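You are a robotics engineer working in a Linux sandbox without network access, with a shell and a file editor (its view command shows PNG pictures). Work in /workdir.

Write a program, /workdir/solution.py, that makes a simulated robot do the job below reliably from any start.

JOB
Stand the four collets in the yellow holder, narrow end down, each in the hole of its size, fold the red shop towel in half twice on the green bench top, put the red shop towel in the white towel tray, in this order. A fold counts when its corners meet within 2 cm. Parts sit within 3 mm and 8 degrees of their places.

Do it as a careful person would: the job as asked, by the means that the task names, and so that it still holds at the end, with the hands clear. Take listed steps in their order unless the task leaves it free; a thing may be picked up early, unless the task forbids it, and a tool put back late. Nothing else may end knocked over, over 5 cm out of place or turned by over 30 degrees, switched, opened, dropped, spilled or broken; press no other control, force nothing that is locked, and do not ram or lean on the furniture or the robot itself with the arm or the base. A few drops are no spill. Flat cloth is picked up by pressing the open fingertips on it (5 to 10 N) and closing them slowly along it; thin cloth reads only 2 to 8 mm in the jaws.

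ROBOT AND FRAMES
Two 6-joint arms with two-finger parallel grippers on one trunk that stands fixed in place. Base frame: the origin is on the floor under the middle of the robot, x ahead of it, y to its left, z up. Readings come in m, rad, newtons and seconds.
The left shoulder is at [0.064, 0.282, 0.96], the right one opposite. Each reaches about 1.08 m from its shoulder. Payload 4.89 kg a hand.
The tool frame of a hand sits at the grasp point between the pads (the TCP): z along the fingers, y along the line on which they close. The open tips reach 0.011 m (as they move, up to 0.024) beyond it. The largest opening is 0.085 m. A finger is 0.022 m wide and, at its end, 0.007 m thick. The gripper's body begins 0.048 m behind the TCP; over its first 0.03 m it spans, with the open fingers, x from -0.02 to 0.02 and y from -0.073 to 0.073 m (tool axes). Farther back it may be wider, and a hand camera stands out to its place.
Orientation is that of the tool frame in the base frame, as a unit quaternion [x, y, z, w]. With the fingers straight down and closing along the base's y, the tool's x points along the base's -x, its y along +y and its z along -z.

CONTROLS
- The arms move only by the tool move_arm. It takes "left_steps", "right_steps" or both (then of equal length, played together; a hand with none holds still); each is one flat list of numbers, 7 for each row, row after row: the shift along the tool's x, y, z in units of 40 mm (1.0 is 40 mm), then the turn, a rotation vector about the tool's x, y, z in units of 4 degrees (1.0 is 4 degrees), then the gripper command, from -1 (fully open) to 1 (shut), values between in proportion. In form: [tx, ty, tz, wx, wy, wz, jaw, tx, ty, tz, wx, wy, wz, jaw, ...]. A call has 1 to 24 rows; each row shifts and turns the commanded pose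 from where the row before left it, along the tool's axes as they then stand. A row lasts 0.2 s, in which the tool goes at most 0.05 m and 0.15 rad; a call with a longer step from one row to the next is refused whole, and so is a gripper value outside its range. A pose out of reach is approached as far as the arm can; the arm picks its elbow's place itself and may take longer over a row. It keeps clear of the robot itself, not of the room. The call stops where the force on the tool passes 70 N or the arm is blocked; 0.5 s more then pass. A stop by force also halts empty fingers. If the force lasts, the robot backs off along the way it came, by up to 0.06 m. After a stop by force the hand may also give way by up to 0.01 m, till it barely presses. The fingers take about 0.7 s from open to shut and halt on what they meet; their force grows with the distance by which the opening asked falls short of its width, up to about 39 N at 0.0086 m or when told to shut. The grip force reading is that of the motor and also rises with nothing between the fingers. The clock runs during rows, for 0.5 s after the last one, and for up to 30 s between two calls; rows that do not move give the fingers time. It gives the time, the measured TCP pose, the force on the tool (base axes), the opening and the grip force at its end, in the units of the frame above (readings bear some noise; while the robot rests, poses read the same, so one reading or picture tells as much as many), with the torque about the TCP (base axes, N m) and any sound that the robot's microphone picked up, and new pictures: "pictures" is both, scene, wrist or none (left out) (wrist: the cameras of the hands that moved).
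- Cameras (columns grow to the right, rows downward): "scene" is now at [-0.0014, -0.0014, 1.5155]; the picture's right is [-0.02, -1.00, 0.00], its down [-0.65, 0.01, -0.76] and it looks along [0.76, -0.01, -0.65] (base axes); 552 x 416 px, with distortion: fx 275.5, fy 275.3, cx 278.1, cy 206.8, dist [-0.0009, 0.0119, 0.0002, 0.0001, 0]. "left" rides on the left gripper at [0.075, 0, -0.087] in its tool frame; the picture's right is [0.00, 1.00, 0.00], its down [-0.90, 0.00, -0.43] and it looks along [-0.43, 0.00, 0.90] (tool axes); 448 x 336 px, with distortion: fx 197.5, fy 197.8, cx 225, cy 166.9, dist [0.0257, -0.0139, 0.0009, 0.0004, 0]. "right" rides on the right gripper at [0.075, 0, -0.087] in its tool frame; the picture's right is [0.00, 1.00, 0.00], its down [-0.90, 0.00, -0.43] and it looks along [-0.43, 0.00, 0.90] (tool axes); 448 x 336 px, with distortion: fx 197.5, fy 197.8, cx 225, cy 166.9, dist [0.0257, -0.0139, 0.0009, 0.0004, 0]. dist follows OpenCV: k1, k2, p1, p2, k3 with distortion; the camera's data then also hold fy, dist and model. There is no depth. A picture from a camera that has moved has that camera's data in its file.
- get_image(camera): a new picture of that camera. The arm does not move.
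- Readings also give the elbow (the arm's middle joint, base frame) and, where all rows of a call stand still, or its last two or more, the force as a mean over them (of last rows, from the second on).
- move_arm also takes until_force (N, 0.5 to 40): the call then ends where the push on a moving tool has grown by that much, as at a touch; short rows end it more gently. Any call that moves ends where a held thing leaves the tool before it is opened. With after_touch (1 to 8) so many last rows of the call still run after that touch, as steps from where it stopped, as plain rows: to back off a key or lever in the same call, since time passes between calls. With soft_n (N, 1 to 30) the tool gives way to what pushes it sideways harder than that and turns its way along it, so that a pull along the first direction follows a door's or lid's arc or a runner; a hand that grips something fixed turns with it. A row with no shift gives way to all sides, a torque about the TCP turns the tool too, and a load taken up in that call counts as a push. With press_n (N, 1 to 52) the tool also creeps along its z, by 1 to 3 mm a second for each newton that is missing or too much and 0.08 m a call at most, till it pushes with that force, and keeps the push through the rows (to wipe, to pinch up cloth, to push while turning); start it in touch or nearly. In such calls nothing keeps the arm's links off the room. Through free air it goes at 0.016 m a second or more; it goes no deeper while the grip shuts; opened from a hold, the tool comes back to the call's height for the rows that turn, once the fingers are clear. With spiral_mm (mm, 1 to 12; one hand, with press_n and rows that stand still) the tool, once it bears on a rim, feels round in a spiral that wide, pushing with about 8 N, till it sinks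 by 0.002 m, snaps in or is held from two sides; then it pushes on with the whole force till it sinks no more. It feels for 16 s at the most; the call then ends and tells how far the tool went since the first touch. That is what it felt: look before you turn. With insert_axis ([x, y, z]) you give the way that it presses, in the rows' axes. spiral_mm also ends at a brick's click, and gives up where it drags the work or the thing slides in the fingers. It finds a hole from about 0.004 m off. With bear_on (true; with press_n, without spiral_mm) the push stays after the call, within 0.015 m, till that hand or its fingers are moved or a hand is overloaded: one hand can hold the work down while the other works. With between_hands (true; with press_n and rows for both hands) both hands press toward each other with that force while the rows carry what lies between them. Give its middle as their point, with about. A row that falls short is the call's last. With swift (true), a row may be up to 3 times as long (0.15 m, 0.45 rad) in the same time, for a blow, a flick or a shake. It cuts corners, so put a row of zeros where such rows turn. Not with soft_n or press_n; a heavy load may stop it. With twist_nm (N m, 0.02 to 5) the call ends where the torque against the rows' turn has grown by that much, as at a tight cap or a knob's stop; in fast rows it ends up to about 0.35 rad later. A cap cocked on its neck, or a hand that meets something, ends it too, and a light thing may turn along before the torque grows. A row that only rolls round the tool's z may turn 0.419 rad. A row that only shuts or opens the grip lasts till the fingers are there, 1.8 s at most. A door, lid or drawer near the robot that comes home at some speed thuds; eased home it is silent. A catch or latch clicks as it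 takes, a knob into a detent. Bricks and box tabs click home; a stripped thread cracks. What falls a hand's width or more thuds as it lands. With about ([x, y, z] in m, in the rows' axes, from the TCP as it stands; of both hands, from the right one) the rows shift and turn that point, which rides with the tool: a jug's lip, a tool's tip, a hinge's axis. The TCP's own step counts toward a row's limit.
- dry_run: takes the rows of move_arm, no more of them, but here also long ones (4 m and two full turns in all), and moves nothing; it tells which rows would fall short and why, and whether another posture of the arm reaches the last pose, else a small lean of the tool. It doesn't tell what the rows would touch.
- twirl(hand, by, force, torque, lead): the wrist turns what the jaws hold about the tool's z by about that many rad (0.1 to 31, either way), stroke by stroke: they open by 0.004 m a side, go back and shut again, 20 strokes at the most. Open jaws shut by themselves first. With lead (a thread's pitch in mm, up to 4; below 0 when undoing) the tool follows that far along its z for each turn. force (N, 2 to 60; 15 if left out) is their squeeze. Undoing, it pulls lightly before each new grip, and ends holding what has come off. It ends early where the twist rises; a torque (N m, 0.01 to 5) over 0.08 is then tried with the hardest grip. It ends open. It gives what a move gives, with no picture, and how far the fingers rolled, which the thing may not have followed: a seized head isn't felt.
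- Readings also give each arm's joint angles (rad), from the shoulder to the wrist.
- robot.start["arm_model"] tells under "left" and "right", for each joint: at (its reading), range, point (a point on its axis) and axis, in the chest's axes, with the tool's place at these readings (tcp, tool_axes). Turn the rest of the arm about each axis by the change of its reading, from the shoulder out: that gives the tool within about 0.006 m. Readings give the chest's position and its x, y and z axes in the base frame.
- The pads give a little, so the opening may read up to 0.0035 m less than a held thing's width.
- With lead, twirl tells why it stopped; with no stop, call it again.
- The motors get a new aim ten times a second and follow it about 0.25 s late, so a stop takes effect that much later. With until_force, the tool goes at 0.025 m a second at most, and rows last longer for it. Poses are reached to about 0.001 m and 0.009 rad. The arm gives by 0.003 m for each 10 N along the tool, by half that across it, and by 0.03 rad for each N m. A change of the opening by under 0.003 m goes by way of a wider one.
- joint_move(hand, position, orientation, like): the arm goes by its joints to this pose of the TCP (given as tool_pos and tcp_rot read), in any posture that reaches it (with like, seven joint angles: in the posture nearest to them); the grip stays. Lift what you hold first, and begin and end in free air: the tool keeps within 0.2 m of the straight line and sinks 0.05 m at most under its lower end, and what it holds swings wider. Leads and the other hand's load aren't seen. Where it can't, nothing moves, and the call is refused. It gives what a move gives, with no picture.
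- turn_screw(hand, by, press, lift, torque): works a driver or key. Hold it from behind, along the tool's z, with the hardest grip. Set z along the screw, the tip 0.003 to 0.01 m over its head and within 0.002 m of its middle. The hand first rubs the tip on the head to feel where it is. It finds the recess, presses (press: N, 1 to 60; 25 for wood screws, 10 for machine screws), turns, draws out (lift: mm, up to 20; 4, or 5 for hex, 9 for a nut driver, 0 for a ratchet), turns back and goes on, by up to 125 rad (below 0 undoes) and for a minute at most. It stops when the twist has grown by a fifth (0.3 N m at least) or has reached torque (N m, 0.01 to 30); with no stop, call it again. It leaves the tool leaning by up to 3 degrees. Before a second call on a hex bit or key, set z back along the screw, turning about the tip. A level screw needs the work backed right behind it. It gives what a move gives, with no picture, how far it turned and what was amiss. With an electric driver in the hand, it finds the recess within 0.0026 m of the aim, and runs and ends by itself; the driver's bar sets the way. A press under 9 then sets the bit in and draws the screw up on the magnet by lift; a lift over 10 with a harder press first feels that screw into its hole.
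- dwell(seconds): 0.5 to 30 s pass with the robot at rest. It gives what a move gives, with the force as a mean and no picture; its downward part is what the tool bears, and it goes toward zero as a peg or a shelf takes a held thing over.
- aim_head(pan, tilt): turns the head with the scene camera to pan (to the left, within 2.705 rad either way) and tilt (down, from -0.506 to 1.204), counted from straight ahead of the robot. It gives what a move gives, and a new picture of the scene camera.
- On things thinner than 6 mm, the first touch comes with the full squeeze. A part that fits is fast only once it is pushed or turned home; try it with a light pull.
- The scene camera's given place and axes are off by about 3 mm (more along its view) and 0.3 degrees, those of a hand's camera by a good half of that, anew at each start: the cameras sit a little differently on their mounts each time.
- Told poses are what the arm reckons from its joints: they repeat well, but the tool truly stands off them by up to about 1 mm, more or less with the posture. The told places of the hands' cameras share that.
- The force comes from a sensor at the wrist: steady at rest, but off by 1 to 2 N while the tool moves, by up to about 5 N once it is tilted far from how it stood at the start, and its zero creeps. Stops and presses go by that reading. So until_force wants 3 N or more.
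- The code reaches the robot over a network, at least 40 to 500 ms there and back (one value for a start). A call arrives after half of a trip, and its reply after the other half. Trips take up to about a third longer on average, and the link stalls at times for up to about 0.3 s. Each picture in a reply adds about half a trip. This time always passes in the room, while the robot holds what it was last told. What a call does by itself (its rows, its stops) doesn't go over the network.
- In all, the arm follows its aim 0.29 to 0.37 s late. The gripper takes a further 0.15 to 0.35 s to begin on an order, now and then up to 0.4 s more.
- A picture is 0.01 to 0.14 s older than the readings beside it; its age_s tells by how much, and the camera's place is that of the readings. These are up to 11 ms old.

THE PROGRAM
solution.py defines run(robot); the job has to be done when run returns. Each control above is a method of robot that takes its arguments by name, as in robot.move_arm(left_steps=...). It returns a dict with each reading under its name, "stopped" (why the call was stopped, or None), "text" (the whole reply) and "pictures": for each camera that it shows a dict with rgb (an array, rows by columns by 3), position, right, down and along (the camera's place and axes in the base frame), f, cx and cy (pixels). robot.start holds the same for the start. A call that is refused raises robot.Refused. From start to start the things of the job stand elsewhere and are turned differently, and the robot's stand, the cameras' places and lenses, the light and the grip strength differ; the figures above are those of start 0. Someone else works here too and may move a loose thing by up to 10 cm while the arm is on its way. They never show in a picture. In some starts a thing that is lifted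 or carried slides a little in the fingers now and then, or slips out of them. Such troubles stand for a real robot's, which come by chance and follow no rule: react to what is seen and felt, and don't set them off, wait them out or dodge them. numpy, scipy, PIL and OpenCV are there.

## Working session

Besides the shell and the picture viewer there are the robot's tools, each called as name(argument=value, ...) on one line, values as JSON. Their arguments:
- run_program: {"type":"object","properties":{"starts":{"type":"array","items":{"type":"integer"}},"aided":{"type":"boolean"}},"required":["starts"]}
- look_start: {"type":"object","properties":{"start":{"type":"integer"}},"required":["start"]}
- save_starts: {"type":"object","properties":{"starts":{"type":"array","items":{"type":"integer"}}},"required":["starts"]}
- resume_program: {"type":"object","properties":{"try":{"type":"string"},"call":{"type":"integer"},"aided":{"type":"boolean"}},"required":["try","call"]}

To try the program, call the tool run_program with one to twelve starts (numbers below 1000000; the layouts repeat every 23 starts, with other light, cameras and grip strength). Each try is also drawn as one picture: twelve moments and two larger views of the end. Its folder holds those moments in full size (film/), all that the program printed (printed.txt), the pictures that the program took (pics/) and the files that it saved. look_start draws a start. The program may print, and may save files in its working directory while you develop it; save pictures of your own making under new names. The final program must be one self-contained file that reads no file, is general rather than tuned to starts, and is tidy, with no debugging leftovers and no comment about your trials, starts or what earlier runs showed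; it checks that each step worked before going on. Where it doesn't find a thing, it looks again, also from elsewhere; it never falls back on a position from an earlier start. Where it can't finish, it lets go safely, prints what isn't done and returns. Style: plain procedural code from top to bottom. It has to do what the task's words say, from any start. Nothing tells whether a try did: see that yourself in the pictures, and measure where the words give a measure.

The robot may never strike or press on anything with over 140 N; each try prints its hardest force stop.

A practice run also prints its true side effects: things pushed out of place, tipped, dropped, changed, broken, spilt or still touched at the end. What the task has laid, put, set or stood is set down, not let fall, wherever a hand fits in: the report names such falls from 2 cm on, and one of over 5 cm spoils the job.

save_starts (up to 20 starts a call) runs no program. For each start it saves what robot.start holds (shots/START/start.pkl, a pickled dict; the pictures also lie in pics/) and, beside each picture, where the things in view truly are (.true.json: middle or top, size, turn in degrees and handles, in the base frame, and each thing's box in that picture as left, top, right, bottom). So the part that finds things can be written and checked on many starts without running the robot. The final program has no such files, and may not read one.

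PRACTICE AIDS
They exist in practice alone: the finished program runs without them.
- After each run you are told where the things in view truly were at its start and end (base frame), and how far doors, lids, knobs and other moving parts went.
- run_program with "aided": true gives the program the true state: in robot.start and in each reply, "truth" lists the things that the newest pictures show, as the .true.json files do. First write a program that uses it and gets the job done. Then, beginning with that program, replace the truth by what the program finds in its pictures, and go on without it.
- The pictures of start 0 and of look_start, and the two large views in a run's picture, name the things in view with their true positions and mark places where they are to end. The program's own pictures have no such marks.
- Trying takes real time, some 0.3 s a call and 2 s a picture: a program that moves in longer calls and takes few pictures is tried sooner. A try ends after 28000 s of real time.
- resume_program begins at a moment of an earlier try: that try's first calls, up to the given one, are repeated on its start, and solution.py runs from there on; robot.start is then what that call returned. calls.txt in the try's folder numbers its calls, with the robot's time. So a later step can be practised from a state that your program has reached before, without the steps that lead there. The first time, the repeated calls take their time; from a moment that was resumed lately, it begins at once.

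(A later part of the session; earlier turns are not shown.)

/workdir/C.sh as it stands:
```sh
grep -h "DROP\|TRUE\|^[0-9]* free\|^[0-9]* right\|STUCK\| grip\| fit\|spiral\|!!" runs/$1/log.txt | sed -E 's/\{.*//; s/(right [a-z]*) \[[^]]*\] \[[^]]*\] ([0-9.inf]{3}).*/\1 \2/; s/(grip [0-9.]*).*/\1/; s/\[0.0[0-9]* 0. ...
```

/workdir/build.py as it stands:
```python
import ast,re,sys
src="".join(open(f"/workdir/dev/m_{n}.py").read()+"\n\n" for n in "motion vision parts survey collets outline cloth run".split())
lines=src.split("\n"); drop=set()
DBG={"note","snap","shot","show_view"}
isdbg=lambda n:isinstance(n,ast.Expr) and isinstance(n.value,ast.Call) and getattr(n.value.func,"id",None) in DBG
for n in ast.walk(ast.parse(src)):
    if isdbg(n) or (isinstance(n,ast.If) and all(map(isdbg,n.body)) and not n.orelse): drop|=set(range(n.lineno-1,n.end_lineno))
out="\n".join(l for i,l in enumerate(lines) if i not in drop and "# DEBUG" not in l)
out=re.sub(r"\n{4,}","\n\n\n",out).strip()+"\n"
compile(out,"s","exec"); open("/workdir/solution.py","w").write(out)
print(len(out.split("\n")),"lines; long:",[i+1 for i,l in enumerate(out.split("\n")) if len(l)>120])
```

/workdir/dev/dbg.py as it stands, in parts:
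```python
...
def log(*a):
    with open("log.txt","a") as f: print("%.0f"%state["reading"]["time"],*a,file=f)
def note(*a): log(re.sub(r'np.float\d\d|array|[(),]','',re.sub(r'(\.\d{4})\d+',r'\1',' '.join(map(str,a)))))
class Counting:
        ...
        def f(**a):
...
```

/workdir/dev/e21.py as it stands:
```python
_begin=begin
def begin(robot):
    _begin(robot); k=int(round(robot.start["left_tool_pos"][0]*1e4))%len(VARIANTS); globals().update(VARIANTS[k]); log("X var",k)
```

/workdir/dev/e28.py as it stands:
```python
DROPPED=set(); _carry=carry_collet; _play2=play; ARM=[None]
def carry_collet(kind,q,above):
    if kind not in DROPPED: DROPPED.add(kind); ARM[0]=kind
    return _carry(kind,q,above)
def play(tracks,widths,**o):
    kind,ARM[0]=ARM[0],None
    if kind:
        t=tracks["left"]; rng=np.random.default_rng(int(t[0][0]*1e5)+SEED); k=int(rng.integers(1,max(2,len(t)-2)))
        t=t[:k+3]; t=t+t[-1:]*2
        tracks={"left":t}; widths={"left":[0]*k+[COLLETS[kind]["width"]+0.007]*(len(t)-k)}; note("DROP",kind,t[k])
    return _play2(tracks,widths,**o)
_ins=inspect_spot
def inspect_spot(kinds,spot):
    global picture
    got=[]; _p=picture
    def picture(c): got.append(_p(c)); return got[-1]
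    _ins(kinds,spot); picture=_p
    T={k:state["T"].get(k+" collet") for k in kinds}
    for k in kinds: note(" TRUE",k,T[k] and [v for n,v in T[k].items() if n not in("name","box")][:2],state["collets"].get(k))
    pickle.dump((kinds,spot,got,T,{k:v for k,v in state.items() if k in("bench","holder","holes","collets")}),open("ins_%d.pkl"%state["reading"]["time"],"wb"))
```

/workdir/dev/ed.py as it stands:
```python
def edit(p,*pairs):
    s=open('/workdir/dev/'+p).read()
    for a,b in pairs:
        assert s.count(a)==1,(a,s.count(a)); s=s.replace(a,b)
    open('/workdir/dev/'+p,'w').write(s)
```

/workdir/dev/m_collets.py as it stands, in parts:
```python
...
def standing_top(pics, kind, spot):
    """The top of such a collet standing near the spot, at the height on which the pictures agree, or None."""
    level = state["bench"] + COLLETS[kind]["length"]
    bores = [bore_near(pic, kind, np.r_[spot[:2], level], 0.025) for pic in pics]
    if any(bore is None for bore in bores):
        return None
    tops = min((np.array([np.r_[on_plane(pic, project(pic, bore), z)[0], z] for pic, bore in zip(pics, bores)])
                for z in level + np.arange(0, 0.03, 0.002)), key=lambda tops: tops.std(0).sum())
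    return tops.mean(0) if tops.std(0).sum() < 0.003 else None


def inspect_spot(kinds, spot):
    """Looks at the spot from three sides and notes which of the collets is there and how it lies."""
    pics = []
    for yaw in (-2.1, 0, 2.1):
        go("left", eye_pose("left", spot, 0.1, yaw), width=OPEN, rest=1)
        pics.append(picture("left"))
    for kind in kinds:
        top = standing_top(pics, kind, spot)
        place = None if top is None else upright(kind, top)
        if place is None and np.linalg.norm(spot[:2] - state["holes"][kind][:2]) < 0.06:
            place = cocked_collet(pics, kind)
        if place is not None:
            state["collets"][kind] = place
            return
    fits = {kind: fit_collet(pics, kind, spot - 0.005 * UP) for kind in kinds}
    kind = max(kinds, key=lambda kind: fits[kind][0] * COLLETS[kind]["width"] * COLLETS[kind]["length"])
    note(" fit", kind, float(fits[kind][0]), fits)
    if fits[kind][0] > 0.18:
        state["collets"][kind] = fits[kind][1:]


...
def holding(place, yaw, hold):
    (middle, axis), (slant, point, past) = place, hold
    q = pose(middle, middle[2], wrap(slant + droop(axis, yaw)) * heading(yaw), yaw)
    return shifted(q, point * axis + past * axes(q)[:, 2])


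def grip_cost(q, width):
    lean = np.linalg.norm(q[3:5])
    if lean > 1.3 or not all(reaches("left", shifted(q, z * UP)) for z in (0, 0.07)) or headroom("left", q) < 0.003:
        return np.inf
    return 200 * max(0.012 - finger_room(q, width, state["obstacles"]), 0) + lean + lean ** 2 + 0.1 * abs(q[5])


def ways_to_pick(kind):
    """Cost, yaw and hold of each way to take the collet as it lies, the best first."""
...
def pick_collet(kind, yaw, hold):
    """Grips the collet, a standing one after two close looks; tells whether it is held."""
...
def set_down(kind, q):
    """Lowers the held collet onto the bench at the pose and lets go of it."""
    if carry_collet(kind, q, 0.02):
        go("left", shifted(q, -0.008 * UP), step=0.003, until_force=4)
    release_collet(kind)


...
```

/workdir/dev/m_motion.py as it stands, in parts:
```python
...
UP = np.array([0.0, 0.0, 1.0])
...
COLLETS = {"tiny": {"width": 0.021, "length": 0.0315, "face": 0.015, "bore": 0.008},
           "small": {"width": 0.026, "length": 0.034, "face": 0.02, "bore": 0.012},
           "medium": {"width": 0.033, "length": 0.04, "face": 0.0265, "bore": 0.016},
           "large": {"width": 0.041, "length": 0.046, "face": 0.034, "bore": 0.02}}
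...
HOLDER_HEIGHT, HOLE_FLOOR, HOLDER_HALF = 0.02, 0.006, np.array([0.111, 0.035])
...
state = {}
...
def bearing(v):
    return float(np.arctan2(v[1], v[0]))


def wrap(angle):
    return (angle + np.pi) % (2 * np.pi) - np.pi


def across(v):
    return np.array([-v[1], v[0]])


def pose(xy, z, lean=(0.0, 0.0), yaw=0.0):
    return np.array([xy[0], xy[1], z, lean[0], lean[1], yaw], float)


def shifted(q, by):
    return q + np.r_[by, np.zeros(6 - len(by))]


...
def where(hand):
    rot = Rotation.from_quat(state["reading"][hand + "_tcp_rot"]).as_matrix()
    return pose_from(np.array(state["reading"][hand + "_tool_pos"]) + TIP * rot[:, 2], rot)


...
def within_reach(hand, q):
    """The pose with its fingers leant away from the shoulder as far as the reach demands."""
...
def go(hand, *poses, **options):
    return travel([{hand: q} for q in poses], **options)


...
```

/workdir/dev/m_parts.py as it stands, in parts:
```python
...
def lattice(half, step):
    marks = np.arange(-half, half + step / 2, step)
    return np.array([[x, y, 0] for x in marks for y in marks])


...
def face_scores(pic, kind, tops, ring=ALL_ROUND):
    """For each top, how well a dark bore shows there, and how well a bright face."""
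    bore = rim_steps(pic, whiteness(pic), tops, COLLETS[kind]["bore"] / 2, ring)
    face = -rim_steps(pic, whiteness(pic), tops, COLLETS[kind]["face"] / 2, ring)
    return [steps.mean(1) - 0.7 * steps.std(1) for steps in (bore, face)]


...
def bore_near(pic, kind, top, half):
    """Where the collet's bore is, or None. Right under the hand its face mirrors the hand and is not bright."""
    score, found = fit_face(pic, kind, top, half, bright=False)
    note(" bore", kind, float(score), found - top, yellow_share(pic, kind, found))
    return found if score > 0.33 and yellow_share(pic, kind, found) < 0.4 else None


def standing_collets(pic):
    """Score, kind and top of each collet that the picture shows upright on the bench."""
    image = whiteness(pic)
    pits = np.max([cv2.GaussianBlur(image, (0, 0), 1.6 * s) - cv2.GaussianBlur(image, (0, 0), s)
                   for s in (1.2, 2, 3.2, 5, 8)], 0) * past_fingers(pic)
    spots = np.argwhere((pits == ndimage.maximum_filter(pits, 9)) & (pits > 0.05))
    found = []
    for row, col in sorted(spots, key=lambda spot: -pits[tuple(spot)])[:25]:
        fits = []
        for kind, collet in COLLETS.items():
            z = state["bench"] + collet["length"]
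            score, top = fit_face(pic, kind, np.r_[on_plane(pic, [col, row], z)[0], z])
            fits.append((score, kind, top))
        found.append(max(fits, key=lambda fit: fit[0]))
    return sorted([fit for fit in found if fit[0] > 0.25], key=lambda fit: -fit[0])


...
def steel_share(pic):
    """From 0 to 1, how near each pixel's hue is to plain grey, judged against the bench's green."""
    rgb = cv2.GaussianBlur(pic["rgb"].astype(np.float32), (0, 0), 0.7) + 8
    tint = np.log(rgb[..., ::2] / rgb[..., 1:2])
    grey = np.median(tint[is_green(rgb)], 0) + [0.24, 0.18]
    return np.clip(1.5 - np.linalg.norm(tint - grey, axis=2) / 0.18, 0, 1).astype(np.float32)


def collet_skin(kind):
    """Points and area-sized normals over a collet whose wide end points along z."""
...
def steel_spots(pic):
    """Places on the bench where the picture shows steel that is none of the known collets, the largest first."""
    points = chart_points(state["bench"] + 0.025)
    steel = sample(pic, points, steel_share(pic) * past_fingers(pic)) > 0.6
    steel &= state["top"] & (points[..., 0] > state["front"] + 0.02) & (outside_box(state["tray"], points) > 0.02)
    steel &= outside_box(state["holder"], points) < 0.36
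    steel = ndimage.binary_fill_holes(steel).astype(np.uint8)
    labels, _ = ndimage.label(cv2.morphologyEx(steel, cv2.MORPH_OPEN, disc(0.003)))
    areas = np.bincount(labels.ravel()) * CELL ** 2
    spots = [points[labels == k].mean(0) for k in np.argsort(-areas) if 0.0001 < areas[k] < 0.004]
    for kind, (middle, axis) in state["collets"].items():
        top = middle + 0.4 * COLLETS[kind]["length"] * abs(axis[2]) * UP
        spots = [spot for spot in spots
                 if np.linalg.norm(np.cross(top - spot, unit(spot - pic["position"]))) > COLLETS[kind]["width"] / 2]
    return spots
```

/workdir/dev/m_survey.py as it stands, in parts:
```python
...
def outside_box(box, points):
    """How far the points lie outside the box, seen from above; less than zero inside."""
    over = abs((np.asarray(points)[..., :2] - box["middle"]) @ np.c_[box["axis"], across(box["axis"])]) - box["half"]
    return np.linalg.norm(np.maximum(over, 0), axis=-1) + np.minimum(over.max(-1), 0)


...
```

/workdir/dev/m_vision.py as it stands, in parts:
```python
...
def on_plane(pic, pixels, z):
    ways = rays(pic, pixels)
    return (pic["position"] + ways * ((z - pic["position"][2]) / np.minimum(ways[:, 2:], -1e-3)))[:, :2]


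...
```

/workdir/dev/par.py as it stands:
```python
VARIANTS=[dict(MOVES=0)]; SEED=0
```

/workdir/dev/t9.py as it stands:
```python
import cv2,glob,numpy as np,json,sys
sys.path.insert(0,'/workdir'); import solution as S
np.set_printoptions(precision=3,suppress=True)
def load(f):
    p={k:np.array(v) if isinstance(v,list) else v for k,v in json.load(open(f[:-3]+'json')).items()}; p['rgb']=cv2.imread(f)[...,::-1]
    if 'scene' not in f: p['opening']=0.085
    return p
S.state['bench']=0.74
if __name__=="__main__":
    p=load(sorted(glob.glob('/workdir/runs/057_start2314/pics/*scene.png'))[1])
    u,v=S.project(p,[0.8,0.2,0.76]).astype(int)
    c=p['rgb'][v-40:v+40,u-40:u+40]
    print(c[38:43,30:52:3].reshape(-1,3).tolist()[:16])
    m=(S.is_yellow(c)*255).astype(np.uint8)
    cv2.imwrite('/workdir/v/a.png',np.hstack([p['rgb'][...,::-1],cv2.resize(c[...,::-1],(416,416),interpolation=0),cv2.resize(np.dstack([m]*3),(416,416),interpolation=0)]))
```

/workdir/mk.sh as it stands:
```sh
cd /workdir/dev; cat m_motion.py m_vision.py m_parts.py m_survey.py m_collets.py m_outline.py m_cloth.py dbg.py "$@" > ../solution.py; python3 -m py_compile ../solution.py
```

```bash
cd /workdir; sh C.sh 078_start46009 | tail -1 | rev | cut -c1-900 | rev; cd dev; cat > t29.py <<'E'
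from t9 import *
import pickle
S.note=lambda *a:print(*a)
rows=[]
for t in (665,690):
    kinds,spot,pics,T,st=pickle.load(open(f'../runs/078_start46009/ins_{t}.pkl','rb')); S.state.update(st)
    print(spot,T['large']['tilt'],S.standing_top(pics,'large',spot))
    rows.append(np.hstack([p['rgb'][...,::-1] for p in pics]))
fs=sorted(glob.glob('../runs/078_start46009/pics/*left.png'),key=lambda f:int(f.split('/')[-1].split('_')[0]))[-15:]
print([load(f)['position'].round(2).tolist() for f in fs])
rows[0]=np.hstack([cv2.imread(f) for f in (fs[0],fs[-5],fs[-4])])
cv2.imwrite('../v/a.png',np.vstack(rows))
E
python3 t29.py
```

```text
 bore large 0.30579015612602234 [-0.013  0.026  0.   ] 0.125
 bore large 0.03646545857191086 [0.019 0.011 0.   ] 0.6666666666666666
 bore large 0.04540279507637024 [0.006 0.011 0.   ] 0.8333333333333334
[0.863 0.341 0.766] 0 None
 bore large 0.2806326448917389 [-0.013 -0.004  0.   ] 0.0
 bore large 0.2910515367984772 [0.004 0.006 0.   ] 0.0
 bore large 0.27169302105903625 [-0.012  0.012  0.   ] 0.0
[0.863 0.369 0.766] 0 None
[[0.83, 0.56, 1.05], [0.83, 0.4, 1.05], [0.83, 0.7, 1.05], [0.83, 0.26, 1.05], [0.83, 0.13, 1.05], [0.94, 0.56, 1.05], [0.94, 0.4, 1.05], [0.93, 0.68, 1.05], [0.93, 0.27, 1.05], [0.89, 0.15, 1.03], [0.7, 0.56, 1.05], [0.7, 0.4, 1.05], [0.7, 0.7, 1.05], [0.7, 0.26, 1.05], [0.7, 0.12, 1.05]]bash: rev: command not found
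bash: rev: command not found
```

View /workdir/v/a.png

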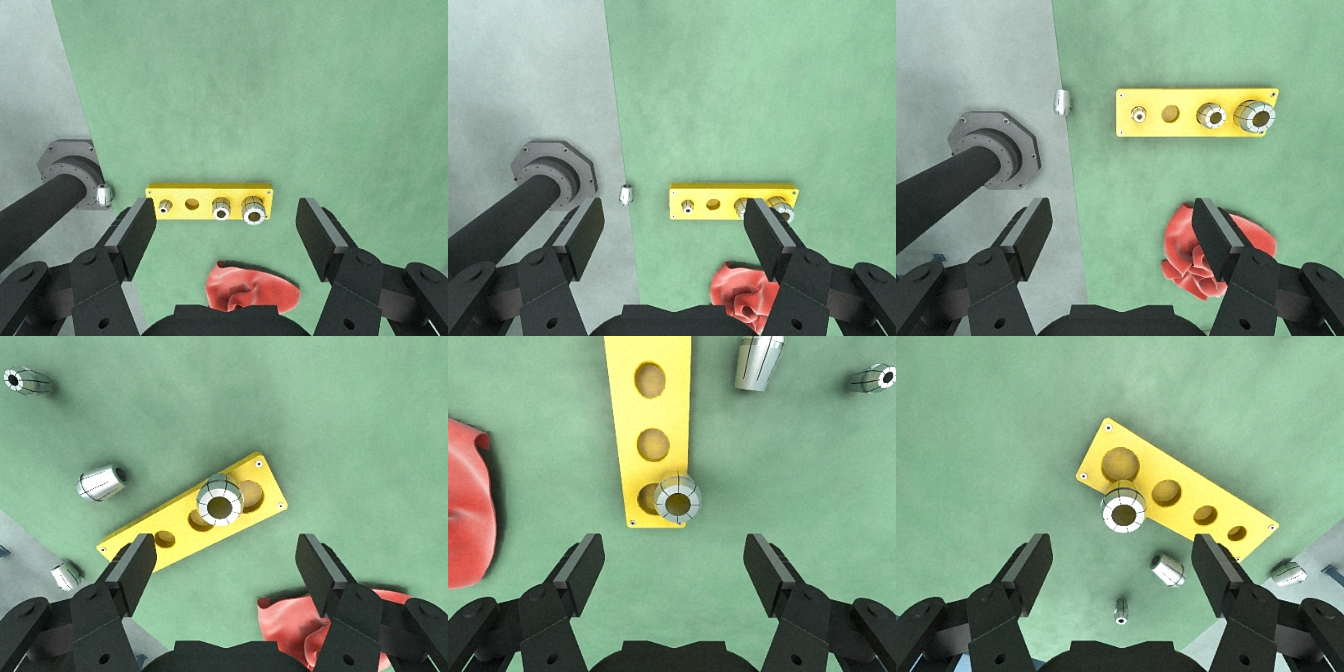

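```bash
cd /workdir/dev; python3 - <<'E'
from ed import edit
s=open('m_collets.py').read(); a=s.index('    level = state["bench"] + COLLETS[kind]["length"]\n'); b=s.index('\n\ndef inspect_spot')
edit('m_collets.py',(s[a:b],'''    fits = []
    for rise in np.arange(0, HOLDER_HEIGHT + 0.003, 0.002):
        tops = np.r_[spot[:2], state["bench"] + rise + COLLETS[kind]["length"]] + lattice(0.03, 0.001)
        scores = np.min([face_scores(pic, kind, tops)[0] for pic in pics], 0)
        fits.append((scores.max(), tops[np.argmax(scores)]))
    bores = [bore_near(pic, kind, max(fits, key=lambda fit: fit[0])[1], 0.001) for pic in pics]
    return None if any(bore is None for bore in bores) else np.mean(bores, 0)
'''),
('''    if fits[kind][0] > 0.18:
        state["collets"][kind] = fits[kind][1:]
''','''    score, middle, axis = fits[kind]
    if score > 0.16 and all(np.linalg.norm(middle - place[0]) > 0.02 for place in state["collets"].values()):
        state["collets"][kind] = middle, axis
'''))
edit('m_parts.py',
('''    """From 0 to 1, how near each pixel's hue is to plain grey, judged against the bench's green."""''',
'''    """From 0 to 1, how near each pixel's hue is to grey, judged against the bench's green; the floor tells nothing."""'''),
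('''    return np.clip(1.5 - np.linalg.norm(tint - grey, axis=2) / 0.18, 0, 1).astype(np.float32)
''','''    pixels = np.dstack(np.indices(rgb.shape[:2])[::-1])
    floor = on_plane(pic, pixels, state["bench"])[:, 0].reshape(rgb.shape[:2]) < state["front"] + 0.004
    return np.clip(1.5 - np.linalg.norm(tint - grey, axis=2) / 0.18, 0, 1 - 0.6 * floor).astype(np.float32)
'''),
('''    steel &= state["top"] & (points[..., 0] > state["front"] + 0.02) & (outside_box(state["tray"], points) > 0.02)
    steel &= outside_box(state["holder"], points) < 0.36
''','''    steel &= state["top"] & (outside_box(state["tray"], points) > 0.02) & (outside_box(state["holder"], points) < 0.36)
'''))
E
cd ..; sed -i 's/"bench","holder"/"bench","front","holder"/' dev/e28.py; sh mk.sh par.py m_run.py e21.py e28.py; cd dev; python3 t29.py | grep -v bore | head -2; sed -i 's/\\|!!//' ../C.sh
```

```text
[0.863 0.341 0.766] 0 [0.858 0.372 0.809]
[0.863 0.369 0.766] 0 [0.858 0.372 0.809]
```

run_program(starts=[46009,5000,5001,5002,5004,5005,5006,5007], aided=true)

```text
start 46009: the program ran to its end; ended at 950 s after 417 calls; force stops 0; side effects: none; picture: runs/079_start46009/film.png
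truly, at the start (base frame, m): large collet middle [0.827, 0.424, 0.763], turned 132.0 degrees; medium collet middle [0.733, 0.582, 0.76], turned -113.0 degrees; small collet middle [0.661, 0.385, 0.757], turned 69.0 degrees; tiny collet middle [0.981, 0.372, 0.756], turned 125.0 degrees; red shop towel middle [0.878, 0.044, 0.757], its own corners [[0.86, -0.007, 0.741], [0.94, -0.068, 0.753], [0.976, 0.08, 0.741], [0.827, 0.178, 0.741]], 33% lying open; green bench top top [0.97, 0.05, 0.74], turned -90.0 degrees; white towel tray top [0.851, -0.362, 0.744], turned -84.0 degrees
truly, at the end (base frame, m): large collet middle [0.875, 0.349, 0.769], turned -84.0 degrees; medium collet middle [0.82, 0.35, 0.766], turned 90.0 degrees; small collet middle [0.768, 0.349, 0.763], turned -17.0 degrees; tiny collet middle [0.722, 0.349, 0.762], turned 15.0 degrees; red shop towel middle [0.878, 0.044, 0.757], its own corners [[0.86, -0.007, 0.741], [0.94, -0.068, 0.753], [0.976, 0.08, 0.741], [0.827, 0.178, 0.741]], 33% lying open; green bench top top [0.97, 0.05, 0.74], turned -90.0 degrees; white towel tray top [0.851, -0.362, 0.744], turned -84.0 degrees
Not done: fold the towel twice and put it in the tray (the towel does not stay folded).

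start 5000: the program ran to its end; ended at 496 s after 218 calls; force stops 0; side effects: none; picture: runs/079_start5000/film.png
truly, at the start (base frame, m): large collet middle [0.827, 0.424, 0.763], turned 132.0 degrees; medium collet middle [0.733, 0.582, 0.76], turned -113.0 degrees; small collet middle [0.661, 0.385, 0.757], turned 69.0 degrees; tiny collet middle [0.981, 0.372, 0.756], turned 125.0 degrees; red shop towel middle [0.878, 0.044, 0.757], its own corners [[0.86, -0.007, 0.741], [0.94, -0.068, 0.753], [0.976, 0.08, 0.741], [0.827, 0.178, 0.741]], 33% lying open; green bench top top [0.97, 0.05, 0.74], turned -90.0 degrees; white towel tray top [0.851, -0.362, 0.744], turned -84.0 degrees
truly, at the end (base frame, m): large collet middle [0.876, 0.35, 0.769], turned -165.0 degrees; medium collet middle [0.82, 0.349, 0.766], turned -35.0 degrees; small collet middle [0.768, 0.35, 0.763], turned -15.0 degrees; tiny collet middle [0.721, 0.35, 0.762], turned 160.0 degrees; red shop towel middle [0.878, 0.044, 0.757], its own corners [[0.86, -0.007, 0.741], [0.94, -0.068, 0.753], [0.976, 0.08, 0.741], [0.827, 0.178, 0.741]], 33% lying open; green bench top top [0.97, 0.05, 0.74], turned -90.0 degrees; white towel tray top [0.851, -0.362, 0.744], turned -84.0 degrees
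Not done: fold the towel twice and put it in the tray (the towel does not stay folded).

start 5001: the program ran to its end; ended at 409 s after 199 calls; force stops 0; side effects: none; picture: runs/079_start5001/film.png
truly, at the start (base frame, m): large collet middle [0.852, 0.279, 0.763], turned -111.0 degrees; medium collet middle [0.66, 0.256, 0.76], turned -62.0 degrees; small collet middle [0.785, 0.278, 0.757], turned -123.0 degrees; tiny collet middle [0.96, 0.277, 0.756], turned 104.0 degrees; red shop towel middle [0.831, -0.068, 0.759], its own corners [[0.799, -0.115, 0.741], [0.881, -0.175, 0.762], [0.924, -0.108, 0.741], [0.775, 0.039, 0.741]], 28% lying open; green bench top top [0.97, -0.1, 0.74], turned -90.0 degrees; white towel tray top [0.814, -0.477, 0.744], turned -99.0 degrees
truly, at the end (base frame, m): large collet middle [0.875, 0.2, 0.769], turned -144.0 degrees; medium collet middle [0.819, 0.201, 0.766], turned -131.0 degrees; small collet middle [0.767, 0.2, 0.763], turned 92.0 degrees; tiny collet middle [0.721, 0.2, 0.762], turned 168.0 degrees; red shop towel middle [0.831, -0.068, 0.759], its own corners [[0.799, -0.115, 0.741], [0.881, -0.175, 0.762], [0.924, -0.108, 0.741], [0.775, 0.039, 0.741]], 28% lying open; green bench top top [0.97, -0.1, 0.74], turned -90.0 degrees; white towel tray top [0.814, -0.477, 0.744], turned -99.0 degrees; white towel tray middle [0.814, -0.477, 0.755], turned -99.0 degrees
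Not done: fold the towel twice and put it in the tray (the towel does not stay folded).

start 5002: the program ran to its end; ended at 415 s after 220 calls; force stops 0; side effects: none; picture: runs/079_start5002/film.png
truly, at the start (base frame, m): large collet middle [0.909, 0.33, 0.763], turned 59.0 degrees; medium collet middle [0.836, 0.376, 0.76], turned 121.0 degrees; small collet middle [0.801, 0.317, 0.757], turned 170.0 degrees; tiny collet middle [0.668, 0.4, 0.756], turned -8.0 degrees; red shop towel middle [0.848, -0.044, 0.757], its own corners [[0.829, -0.102, 0.741], [0.929, -0.153, 0.776], [0.929, -0.051, 0.741], [0.777, 0.004, 0.744]], 29% lying open; green bench top top [0.97, -0.05, 0.74], turned -90.0 degrees; white towel tray top [0.918, -0.455, 0.744], turned -66.0 degrees
truly, at the end (base frame, m): large collet middle [0.877, 0.25, 0.769], turned -26.0 degrees; medium collet middle [0.82, 0.251, 0.766], turned 105.0 degrees; small collet middle [0.768, 0.251, 0.763], turned 180.0 degrees; tiny collet middle [0.721, 0.251, 0.762], turned -105.0 degrees; red shop towel middle [0.848, -0.044, 0.757], its own corners [[0.829, -0.102, 0.741], [0.929, -0.153, 0.776], [0.929, -0.051, 0.741], [0.777, 0.004, 0.744]], 29% lying open; green bench top top [0.97, -0.05, 0.74], turned -90.0 degrees; white towel tray top [0.918, -0.455, 0.744], turned -66.0 degrees
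Not done: fold the towel twice and put it in the tray (the towel does not stay folded).

start 5004: the program ran to its end; ended at 459 s after 234 calls; force stops 0; side effects: none; picture: runs/079_start5004/film.png
truly, at the start (base frame, m): large collet middle [0.932, 0.243, 0.763], turned -145.0 degrees; medium collet middle [0.801, 0.274, 0.76], turned -90.0 degrees; small collet middle [0.796, 0.355, 0.757], turned -126.0 degrees; tiny collet middle [0.711, 0.323, 0.756], turned 5.0 degrees; red shop towel middle [0.952, -0.097, 0.758], its own corners [[0.932, -0.147, 0.741], [1.036, -0.187, 0.776], [1.064, -0.088, 0.741], [0.845, 0.009, 0.741]], 31% lying open; white towel tray top [0.819, -0.473, 0.744], turned -117.0 degrees
truly, at the end (base frame, m): large collet middle [0.875, 0.199, 0.769], turned -15.0 degrees; medium collet middle [0.82, 0.199, 0.766], turned 164.0 degrees; small collet middle [0.767, 0.201, 0.763], turned 152.0 degrees; tiny collet middle [0.721, 0.2, 0.762], turned -74.0 degrees; red shop towel middle [0.952, -0.097, 0.758], its own corners [[0.932, -0.147, 0.741], [1.036, -0.187, 0.776], [1.064, -0.088, 0.741], [0.845, 0.009, 0.741]], 31% lying open; green bench top top [0.97, -0.1, 0.74], turned -90.0 degrees; white towel tray top [0.819, -0.473, 0.744], turned -117.0 degrees; white towel tray middle [0.819, -0.473, 0.755], turned -117.0 degrees
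Not done: fold the towel twice and put it in the tray (the towel does not stay folded).

start 5005: the program ran to its end; ended at 353 s after 172 calls; force stops 0; side effects: none; picture: runs/079_start5005/film.png
truly, at the start (base frame, m): large collet middle [0.679, 0.345, 0.763], turned -150.0 degrees; medium collet middle [0.937, 0.264, 0.76], turned 172.0 degrees; small collet middle [0.834, 0.304, 0.757], turned -104.0 degrees; tiny collet middle [0.715, 0.287, 0.756], turned 104.0 degrees; red shop towel middle [0.888, -0.071, 0.759], its own corners [[0.896, -0.115, 0.741], [1.009, -0.1, 0.777], [0.927, -0.092, 0.772], [0.777, 0.02, 0.741]], 23% lying open; green bench top top [0.97, -0.1, 0.74], turned -90.0 degrees; white towel tray top [0.881, -0.411, 0.744], turned -80.0 degrees
truly, at the end (base frame, m): large collet middle [0.876, 0.199, 0.769], turned -6.0 degrees; medium collet middle [0.82, 0.2, 0.766], turned -118.0 degrees; small collet middle [0.768, 0.199, 0.763], turned 27.0 degrees; tiny collet middle [0.723, 0.199, 0.762], turned 104.0 degrees; red shop towel middle [0.888, -0.071, 0.759], its own corners [[0.896, -0.115, 0.741], [1.009, -0.1, 0.777], [0.927, -0.092, 0.772], [0.777, 0.02, 0.741]], 23% lying open; green bench top top [0.97, -0.1, 0.74], turned -90.0 degrees; white towel tray top [0.881, -0.411, 0.744], turned -80.0 degrees
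Not done: fold the towel twice and put it in the tray (the towel does not stay folded).

start 5006: the program ran to its end; ended at 517 s after 228 calls; force stops 0; side effects: none; picture: runs/079_start5006/film.png
truly, at the start (base frame, m): large collet middle [0.915, 0.49, 0.763], turned -46.0 degrees; medium collet middle [0.909, 0.383, 0.76], turned -51.0 degrees; small collet middle [0.717, 0.488, 0.757], turned 31.0 degrees; tiny collet middle [0.848, 0.375, 0.756], turned -143.0 degrees; red shop towel middle [0.906, 0.045, 0.759], its own corners [[0.88, -0.001, 0.741], [0.973, -0.064, 0.776], [0.894, -0.008, 0.783], [0.828, 0.183, 0.741]], 24% lying open; green bench top top [0.97, 0.0, 0.74], turned -90.0 degrees; white towel tray top [0.817, -0.247, 0.744], turned -100.0 degrees; white towel tray middle [0.817, -0.247, 0.755], turned -100.0 degrees
truly, at the end (base frame, m): large collet middle [0.876, 0.299, 0.769], turned 78.0 degrees; medium collet middle [0.82, 0.299, 0.766], turned 114.0 degrees; small collet middle [0.768, 0.301, 0.763], turned -81.0 degrees; tiny collet middle [0.722, 0.3, 0.762], turned -108.0 degrees; red shop towel middle [0.906, 0.045, 0.759], its own corners [[0.88, -0.001, 0.741], [0.973, -0.064, 0.776], [0.894, -0.008, 0.783], [0.828, 0.183, 0.741]], 24% lying open; green bench top top [0.97, 0.0, 0.74], turned -90.0 degrees; white towel tray top [0.817, -0.247, 0.744], turned -100.0 degrees
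Not done: fold the towel twice and put it in the tray (the towel does not stay folded).

start 5007: the program ran to its end; ended at 430 s after 222 calls; force stops 0; side effects: none; picture: runs/079_start5007/film.png
truly, at the start (base frame, m): large collet middle [0.874, 0.371, 0.763], turned 82.0 degrees; medium collet middle [0.708, 0.319, 0.76], turned 106.0 degrees; small collet middle [0.753, 0.432, 0.757], turned 132.0 degrees; tiny collet middle [0.846, 0.155, 0.756], turned -38.0 degrees; red shop towel middle [0.901, -0.074, 0.758], its own corners [[0.9, -0.118, 0.741], [1.02, -0.142, 0.775], [0.942, -0.122, 0.782], [0.754, 0.026, 0.741]], 26% lying open; green bench top top [0.97, -0.1, 0.74], turned -90.0 degrees; white towel tray top [0.89, -0.356, 0.744], turned -87.0 degrees
truly, at the end (base frame, m): large collet middle [0.876, 0.199, 0.769], turned 150.0 degrees; medium collet middle [0.82, 0.2, 0.766], turned -59.0 degrees; small collet middle [0.768, 0.2, 0.763], turned 135.0 degrees; tiny collet middle [0.722, 0.2, 0.762], turned -14.0 degrees; red shop towel middle [0.901, -0.074, 0.758], its own corners [[0.9, -0.118, 0.741], [1.02, -0.142, 0.775], [0.942, -0.122, 0.782], [0.754, 0.026, 0.741]], 26% lying open; green bench top top [0.97, -0.1, 0.74], turned -90.0 degrees; white towel tray top [0.89, -0.356, 0.744], turned -87.0 degrees
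Not done: fold the towel twice and put it in the tray (the towel does not stay folded).
```

```bash
cd /workdir; cat > dev/cs.py <<'E'
import re,glob,sys,numpy as np
for d in sorted(glob.glob(f'/workdir/runs/{sys.argv[1]}_*')):
    o=''; sc=''
    for l in open(d+'/log.txt'):
        w=l.split()
        if w[1]=='DROP': o+=' || '+w[2][0].upper()
        elif w[1]=='fit': sc=w[3][1:4]
        elif w[1]=='TRUE':
            v=[np.array(x.split(),float) for x in re.findall(r'\[([-\d. e]+)\]',l)]
            o+=f" {w[2][0]}{sc}"+(f"e{1000*np.linalg.norm(v[0]-v[2]):.0f}" if len(v)>2 else '?'+w[0]); sc=''
        elif w[1]=='right': o+=' R'
        elif w[1]=='pick': o+=' P'
        elif w[1]=='free': o+='FREE'
        elif w[1]=='grip': o+='%.0f'%(1000*float(w[2]))
        elif w[1]=='spiral': o+=' spiral'
        elif w[1]=='STUCK' and 'towel' not in l: o+=' '+l.strip()
    print(d.split('start')[-1],o)
E
python3 dev/cs.py 079
```

```text
46009  P21 || T t.25e2 R20 P20 P26 || S P24 se2 P24 R25 s.29e2 R25 P32 || M m.28e3 R32 P30 spiral me2 P30 R32 m.31e3 P41 || L l.29e3 R40 l.29e2 R40 P39 P40 P25 P23 R25 s.30e3 R25 P25 R32 P32
5000  P21 || T t.27e1 R20 P21 P26 || S se4 R25 P25 P32 || M m.28e3 R33 P33 P41 || L l.29e2 R40 P39
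5001  P20 || T te1 P20 P26 || S se1 P26 P P33 || M m.28e3 R32 P32 P40 || L le10 R40 P40
5002  P21 || T t.28e1 R20 P P20 P20 P26 || S se2 P26 P33 || M m.29e1 R32 P32 P41 || L le2 P40
5004  P21 || T t.26e2 R20 P P20 P26 || S s.27e2 R26 P26 P33 || M me2 P32 P40 || L l.27e2 RFREE41 l.27e3 R40 P39
5005  P20 || T te2 P20 P25 || S P26 P32 || M me1 P33 P41 || L l.28e3 R40 P40
5006  P21 || T t.27e2 R20 P20 P20 t.28e2 R20 P26 || S s.29e2 R26 P26 P32 || M P33 P40 || L le1 P41 P20
5007  P20 || T P20 P25 || S s.29e2 R25 P25 P32 || M m.29e3 R33 P33 P40 || L P37 R41 l.30e4 R40 P39
```

```bash
cd /workdir; grep -v " bore\|cocked" runs/079_start46009/log.txt | grep -A2 "small" | cut -c1-150 | sed -n 1,40p | grep -v "^--\|fit \|TRUE" | cut -c1-110; python3 - <<'E'
import pickle,glob
for f in sorted(glob.glob('runs/079_start46009/ins_*.pkl')):
    d=pickle.load(open(f,'rb')); print(f[-8:],{k:v['tilt'] for k,v in d[3].items()},end=' ')
E
cd dev; cat > e29.py <<'E'
DROPPED|=set(COLLETS); _seat=seat_collet; WALLED=set()
def seat_collet(kind):
    if kind in WALLED: return _seat(kind)
    WALLED.add(kind); H=state["holder"]; rng=np.random.default_rng(int(state["bench"]*1e6)+len(WALLED)+SEED); skin,_=collet_skin(kind); r=COLLETS[kind]["width"]/2
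    ways=ways_to_pick(kind)[:200]
    for _ in range(60):
        n=np.array([[1,0],[-1,0],[0,1],[0,1],[0,-1]][rng.integers(5)],float)
        wall=H["middle"]+n*H["half"]+across(n)*H["half"]*rng.uniform(-0.9,0.9)
        if any(np.linalg.norm(m[:2]-wall-0.04*n)<0.06 for k,(m,_) in state["collets"].items() if k!=kind and outside_box(H,m)>0): continue
        turn=wrap(bearing(n)+rng.choice([1,-1])*np.pi/2); rot=Rotation.from_euler("yz",[rng.choice([1.45,-1.45]),turn]).as_matrix()
        if abs(turn)>2.7: continue
        place=(np.r_[wall+(r+0.02)*n,state["bench"]-(skin@rot[2]).min()],rot[:,2])
        c,yaw,hold=min((c+grip_cost(holding(place,turn,hold),2*r+0.008),yaw,hold) for c,yaw,hold in ways)
        if c<np.inf: break
    else: return None
    note("DROP",kind,wall,n)
    if pick_collet(kind,yaw,hold):
        set_down(kind,holding(place,turn,hold))
        q=within_reach("left",pose(wall+(2*r+0.04)*n,state["bench"]+0.005,yaw=turn))
        go("left",within_reach("left",shifted(q,0.08*UP)),width=0.005,rest=1); go("left",q,step=0.01,until_force=5)
        go("left",shifted(q,-0.031*n),step=0.002,until_force=4); go("left",within_reach("left",shifted(where("left"),np.r_[0.01*n,0.08])))
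E
cd ..; sh mk.sh par.py m_run.py e21.py e28.py e29.py
```

```text
176 pick small [0.66  0.384 0.758] 0.0 0.0 0.0 0.0085 0.009
187  grip 0.0257 42.2 [ 0.1 -0.2  0.7]
187 DROP small [ 0.768  0.349  0.79   0.     0.    -1.571]
191   !! stopped in row 13 left hand: the held thing left the tool; the commanded  [0.048] [[ 0.757  0.396  0.
198 pick small [0.738 0.445 0.758] 0.0 0.0 0.0 0.0085 0.009
213  grip 0.024 41.3 [-0.2 -0.3  0.4]
220  down [ 0.    -0.     0.007  0.001  0.001 -0.006] [ 0.2 -0.4  0.7] 0.024
241 pick small [0.768 0.349 0.772] 0.0 0.0 0.0 0.0085 0.009
256  grip 0.0235 42.0 [-0.1  0.2  0.7]
261 right small [0.768 0.349 0.772] [-0. -0. -1.] 8.9948 -1.5707 -3.7415 0.0 0.013 [0.852 0.541 0.746 0.442 0.
278  grip 0.0252 40.9 [2.5 2.3 8.8]
309 right small [0.828 0.537 0.754] [0.995 0.002 0.104] 3.1699 -2.75 -1.0581 0.0085 0.0102 [ 0.847  0.532  0.7
324   !! None [0.043] [[ 0.833  0.532  0.821 -0.369 -0.153 -2.728]] gap 0.638
332  grip 0.0252 41.3 [-0.8 -0.9  0.6]
730 pick small [0.848 0.537 0.758] 0.0 0.0 0.0 0.0085 0.009
743  grip 0.0252 42.0 [-0.1 -0.2  0.5]
746   !! stopped in row 12 left hand: the held thing left the tool; the commanded  [0.094] [[ 0.804  0.435  0.
754 pick small [0.84  0.429 0.758] 0.0 0.0 0.0 0.0085 0.009
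768  grip 0.0233 41.6 [-0.4  0.3  0.7]
774 right small [0.84  0.429 0.758] [-0. -0. -1.] 7.6372 0.0 -2.6415 0.0 0.0122 [ 0.832  0.562  0.747 -0.469  
788  grip 0.0247 41.9 [ 0.9 -0.5 -0.3]
792   !! stopped in row 15 left hand: the held thing left the tool; the commanded  [0.021] [[ 0.835  0.546  0.
814 right small [0.896 0.473 0.755] [ 0.916 -0.384  0.118] 3.5465 2.7447 -1.2529 0.0085 0.0121 [ 0.843  0.549 
827  grip 0.0252 42.1 [-0.2  0.5  1.9]
851 pick small [0.838 0.555 0.758] 0.0 0.0 0.0 0.0085 0.009
865  grip 0.0252 41.8 [-0.5 -0.2  0.9]
873  down [ 0.     0.    -0.     0.003  0.     0.003] [-0.3 -0.3  1.6] 0.0252
_114.pkl {'tiny': 82} _240.pkl {'small': 180} _309.pkl {'small': 82} _399.pkl {'medium': 82} _477.pkl {'medium': 179} _545.pkl {'medium': 82} _587.pkl {'large': 82} _630.pkl {'large': 82} _813.pkl {'small': 82} 
```

run_program(starts=[46009,5008,5009,5011], aided=true)

```text
start 46009: the program ran to its end; ended at 1051 s after 427 calls; force stops 0; side effects: none; picture: runs/080_start46009/film.png
truly, at the start (base frame, m): large collet middle [0.827, 0.424, 0.763], turned 132.0 degrees; medium collet middle [0.733, 0.582, 0.76], turned -113.0 degrees; small collet middle [0.661, 0.385, 0.757], turned 69.0 degrees; tiny collet middle [0.981, 0.372, 0.756], turned 125.0 degrees; red shop towel middle [0.878, 0.044, 0.757], its own corners [[0.86, -0.007, 0.741], [0.94, -0.068, 0.753], [0.976, 0.08, 0.741], [0.827, 0.178, 0.741]], 33% lying open; green bench top top [0.97, 0.05, 0.74], turned -90.0 degrees; white towel tray top [0.851, -0.362, 0.744], turned -84.0 degrees
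truly, at the end (base frame, m): large collet middle [0.875, 0.349, 0.769], turned -56.0 degrees; medium collet middle [0.82, 0.35, 0.766], turned -30.0 degrees; small collet middle [0.767, 0.35, 0.763], turned -45.0 degrees; tiny collet middle [0.722, 0.35, 0.762], turned -105.0 degrees; red shop towel middle [0.878, 0.044, 0.757], its own corners [[0.86, -0.007, 0.741], [0.94, -0.068, 0.753], [0.976, 0.08, 0.741], [0.827, 0.178, 0.741]], 33% lying open; green bench top top [0.97, 0.05, 0.74], turned -90.0 degrees; white towel tray top [0.851, -0.362, 0.744], turned -84.0 degrees
Not done: fold the towel twice and put it in the tray (the towel does not stay folded).

start 5008: the program ran to its end; ended at 860 s after 404 calls; force stops 0; side effects: none; picture: runs/080_start5008/film.png
truly, at the start (base frame, m): large collet middle [0.753, 0.214, 0.763], turned 171.0 degrees; medium collet middle [0.768, 0.426, 0.76], turned 85.0 degrees; small collet middle [0.858, 0.199, 0.757], turned 27.0 degrees; tiny collet middle [0.953, 0.193, 0.756], turned -96.0 degrees; red shop towel middle [0.836, -0.11, 0.758], its own corners [[0.812, -0.151, 0.741], [0.906, -0.213, 0.776], [0.931, -0.112, 0.741], [0.747, 0.008, 0.741]], 30% lying open; green bench top top [0.97, -0.15, 0.74], turned -90.0 degrees; white towel tray top [0.771, -0.506, 0.744], turned -90.0 degrees; white towel tray middle [0.771, -0.506, 0.755], turned -90.0 degrees
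truly, at the end (base frame, m): large collet middle [0.876, 0.151, 0.769], turned -150.0 degrees; medium collet middle [0.82, 0.15, 0.766], turned 120.0 degrees; small collet middle [0.768, 0.151, 0.763], turned -15.0 degrees; tiny collet middle [0.722, 0.15, 0.762], turned 165.0 degrees; red shop towel middle [0.836, -0.11, 0.758], its own corners [[0.812, -0.151, 0.741], [0.906, -0.213, 0.776], [0.931, -0.112, 0.741], [0.747, 0.008, 0.741]], 30% lying open; green bench top top [0.97, -0.15, 0.74], turned -90.0 degrees; white towel tray top [0.771, -0.506, 0.744], turned -90.0 degrees; white towel tray middle [0.771, -0.506, 0.755], turned -90.0 degrees
Not done: fold the towel twice and put it in the tray (the towel does not stay folded).

start 5009: the program ran to its end; ended at 666 s after 320 calls; force stops 0; side effects: none; picture: runs/080_start5009/film.png
truly, at the start (base frame, m): large collet middle [0.757, 0.229, 0.763], turned 123.0 degrees; medium collet middle [0.926, 0.413, 0.76], turned 175.0 degrees; small collet middle [0.778, 0.498, 0.757], turned -77.0 degrees; tiny collet middle [0.732, 0.347, 0.756], turned 135.0 degrees; red shop towel middle [0.915, -0.02, 0.757], its own corners [[0.912, -0.066, 0.741], [1.027, -0.073, 0.777], [1.039, 0.062, 0.741], [0.775, 0.072, 0.741]], 34% lying open; white towel tray top [0.817, -0.337, 0.744], turned -115.0 degrees; white towel tray middle [0.817, -0.337, 0.755], turned -115.0 degrees
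truly, at the end (base frame, m): large collet middle [0.877, 0.299, 0.769], turned 151.0 degrees; medium collet middle [0.819, 0.301, 0.766], turned -165.0 degrees; small collet middle [0.768, 0.301, 0.763], turned 165.0 degrees; tiny collet middle [0.721, 0.301, 0.762], turned -135.0 degrees; red shop towel middle [0.915, -0.02, 0.757], its own corners [[0.912, -0.066, 0.741], [1.027, -0.073, 0.777], [1.039, 0.062, 0.741], [0.775, 0.072, 0.741]], 34% lying open; green bench top top [0.97, 0.0, 0.74], turned -90.0 degrees; white towel tray top [0.817, -0.337, 0.744], turned -115.0 degrees
Not done: fold the towel twice and put it in the tray (the towel does not stay folded).

start 5011: the program ran to its end; ended at 987 s after 417 calls; force stops 0; side effects: none; picture: runs/080_start5011/film.png
truly, at the start (base frame, m): large collet middle [0.794, 0.436, 0.763], turned 134.0 degrees; medium collet middle [0.756, 0.316, 0.76], turned 79.0 degrees; small collet middle [0.894, 0.323, 0.757], turned -140.0 degrees; tiny collet middle [0.693, 0.493, 0.756], turned -129.0 degrees; red shop towel middle [0.88, 0.026, 0.756], its own corners [[0.865, -0.017, 0.741], [0.968, -0.067, 0.776], [0.996, 0.022, 0.741], [0.806, 0.141, 0.741]], 31% lying open; green bench top top [0.97, -0.05, 0.74], turned -90.0 degrees; white towel tray top [0.909, -0.337, 0.744], turned -113.0 degrees
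truly, at the end (base frame, m): large collet middle [0.875, 0.249, 0.769], turned 176.0 degrees; medium collet middle [0.819, 0.25, 0.766], turned 64.0 degrees; small collet middle [0.768, 0.249, 0.763], turned -114.0 degrees; tiny collet middle [0.722, 0.249, 0.762], turned 15.0 degrees; red shop towel middle [0.88, 0.026, 0.756], its own corners [[0.865, -0.017, 0.741], [0.968, -0.067, 0.776], [0.996, 0.022, 0.741], [0.806, 0.141, 0.741]], 31% lying open; green bench top top [0.97, -0.05, 0.74], turned -90.0 degrees; white towel tray top [0.909, -0.337, 0.744], turned -113.0 degrees
Not done: fold the towel twice and put it in the tray (the towel does not stay folded).
```

```bash
cd /workdir; python3 dev/cs.py 080; python3 build.py; awk 'length>120' solution.py; python3 -m pyflakes solution.py 2>&1 | head -3
```

```text
46009  || T20 t.26e1 RFREE32 t.27e2 R20 P20 || S25 s.27e3 RFREE34 s.28e2 RFREE34 s.28e3 R25 P25 s.28e2 || M32 m.28e2 RFREE40 m.29e2 R32 m.29e3 R32 P32 || L41 l.29e4 RFREE46 l.28e3 R40 l.28e3 R40 P40 R26 s.28e3 R26 s.28e2 R25 P25
5008  || T20 t.24e2 RFREE34 t.26e2 R20 P20 || S24 s.28e2 RFREE34 s.27e2 RFREE34 s.28e2 RFREE34 s.29e2 R25 || M33 m.28e3 RFREE40 m.29e3 RFREE40 m.29e2 RFREE40 m.29e3 R31 || L40 l.28e4 RFREE46 l.28e3 RFREE46 l.29e4 R40 le3 P39 P25 P31
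5009  || T20 t.27e2 RFREE34 t.28e2 R20 P20 || S25 s.27e3 R25 P25 || M33 m.29e2 RFREE40 m.29e3 RFREE40 m.29e3 R32 P32 || L40 l.27e4 RFREE46 l.29e3 RFREE46 l.28e5 R40 P39
5011  || T20 t.24e2 RFREE34 t.26e2 RFREE32 t.26e1 R20 P20 t.26e2 || S26 s.27e3 RFREE34 s.28e2 RFREE34 s.27e3 R25 s.27e3 R25 || M32 m.27e3 RFREE40 m.29e3 R32 P32 || L40 l.26e3 RFREE46 l.28e3 R40 P40 P40 R20 P20 P26
1677 lines; long: []
python3.13: No module named pyflakes
```

```bash
cd /workdir; grep -h "^[0-9]* free\|TRUE" runs/080_start5008/log.txt runs/080_start5009/log.txt | sed -E 's/\[0.0[0-9]* 0.0[0-9]* 0.0[0-9]*\]\]//; s/  */ /g' | cut -c1-130 | head -34
```

```text
118 TRUE tiny [[0.678 0.14 0.75] [0.677 0.139 0.751] [0.206 0.962 0.181]
118 free tiny 2.1895 0.0315 [ 0.669 0.14 0.745 0. 0. -0.012] [ 0.669 0.08 0.745 0. 0. -0.012]
158 TRUE tiny [[0.68 0.078 0.75] [0.68 0.078 0.752] [-0.027 0.992 0.126]
274 TRUE small [[0.676 0.143 0.752] [0.675 0.144 0.754] [ 0.222 -0.964 0.148]
274 free small 1.6734 0.034 [0.666 0.144 0.746 0. 0. 0.027] [0.682 0.086 0.746 0. 0. 0.027]
310 TRUE small [[0.677 0.139 0.752] [0.676 0.141 0.753] [ 0.042 -0.994 0.102]
310 free small 1.2989 0.034 [0.667 0.14 0.745 0. 0. 0.042] [0.683 0.082 0.745 0. 0. 0.042]
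345 TRUE small [[0.676 0.131 0.752] [0.675 0.132 0.754] [ 0.04 -0.993 0.115]
345 free small 1.0681 0.034 [0.667 0.132 0.746 0. 0. 0.04 ] [0.683 0.074 0.746 0. 0. 0.04 ]
384 TRUE small [[0.69 0.075 0.752] [0.69 0.076 0.754] [ 0.063 -0.991 0.118]
473 TRUE medium [[0.929 0.142 0.755] [0.929 0.143 0.758] [-0.171 0.978 0.117]
473 free medium 0.8301 0.04 [ 0.934 0.143 0.75 0.049 -0.009 -0.026] [ 0.992 0.158 0.75 0.236 -0.037 -0.026]
512 TRUE medium [[0.987 0.157 0.755] [0.986 0.158 0.758] [0.1 0.985 0.143]
512 free medium 0.3226 0.04 [ 0.986 0.158 0.75 0.247 -0.038 -0.101] [ 0.956 0.21 0.75 0.247 -0.038 -0.101]
548 TRUE medium [[0.957 0.207 0.755] [0.956 0.208 0.757] [0.109 0.985 0.131]
548 free medium 0.1210 0.04 [ 0.956 0.208 0.749 0.099 -0.01 -0.11 ] [ 0.926 0.26 0.749 0.099 -0.01 -0.11 ]
583 TRUE medium [[0.926 0.258 0.755] [0.926 0.259 0.758] [0.129 0.985 0.111]
671 TRUE large [[0.668 0.158 0.758] [0.668 0.16 0.761] [0.162 0.979 0.121]
671 free large 0.3914 0.046 [ 0.662 0.161 0.753 0. 0. -0.164] [ 0.677 0.219 0.753 0. 0. -0.164]
705 TRUE large [[0.668 0.168 0.758] [0.668 0.17 0.76 ] [0.146 0.983 0.109]
705 free large 0.0147 0.046 [ 0.668 0.17 0.752 0. 0. -0.148] [ 0.683 0.228 0.752 0. 0. -0.148]
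741 TRUE large [[0.683 0.226 0.758] [0.683 0.228 0.761] [0.144 0.982 0.122]
782 TRUE large [[0.733 0.427 0.763] [0.733 0.428 0.766] [0. 0. 1.]
107 TRUE tiny [[0.678 0.319 0.75] [0.678 0.32 0.752] [ 0.181 -0.968 0.174]
107 free tiny 2.1435 0.0315 [ 0.67 0.32 0.745 0. 0. -0.015] [ 0.67 0.38 0.745 0. 0. -0.015]
143 TRUE tiny [[0.679 0.382 0.75] [0.678 0.384 0.751] [ 0.008 -0.992 0.126]
244 TRUE small [[0.751 0.5 0.752] [0.751 0.501 0.755] [-0.987 0.044 0.154]
353 TRUE medium [[0.672 0.294 0.755] [0.672 0.295 0.757] [0.181 0.979 0.098]
353 free medium 1.1093 0.04 [0.667 0.294 0.749 0. 0. 0.017] [0.682 0.236 0.749 0. 0. 0.017]
389 TRUE medium [[0.673 0.278 0.755] [0.673 0.278 0.758] [-0.057 0.995 0.081]
389 free medium 0.5435 0.04 [0.673 0.278 0.75 0. 0. 0.257] [0.673 0.218 0.75 0. 0. 0.257]
427 TRUE medium [[0.675 0.215 0.755] [0.675 0.216 0.758] [-0.271 0.959 0.087]
532 TRUE large [[0.943 0.315 0.759] [0.943 0.318 0.762] [-0.063 0.989 0.133]
532 free large 0.0063 0.046 [0.943 0.318 0.754 0. 0. 0.064] [0.985 0.36 0.754 0.1 0.006 0.064]
```

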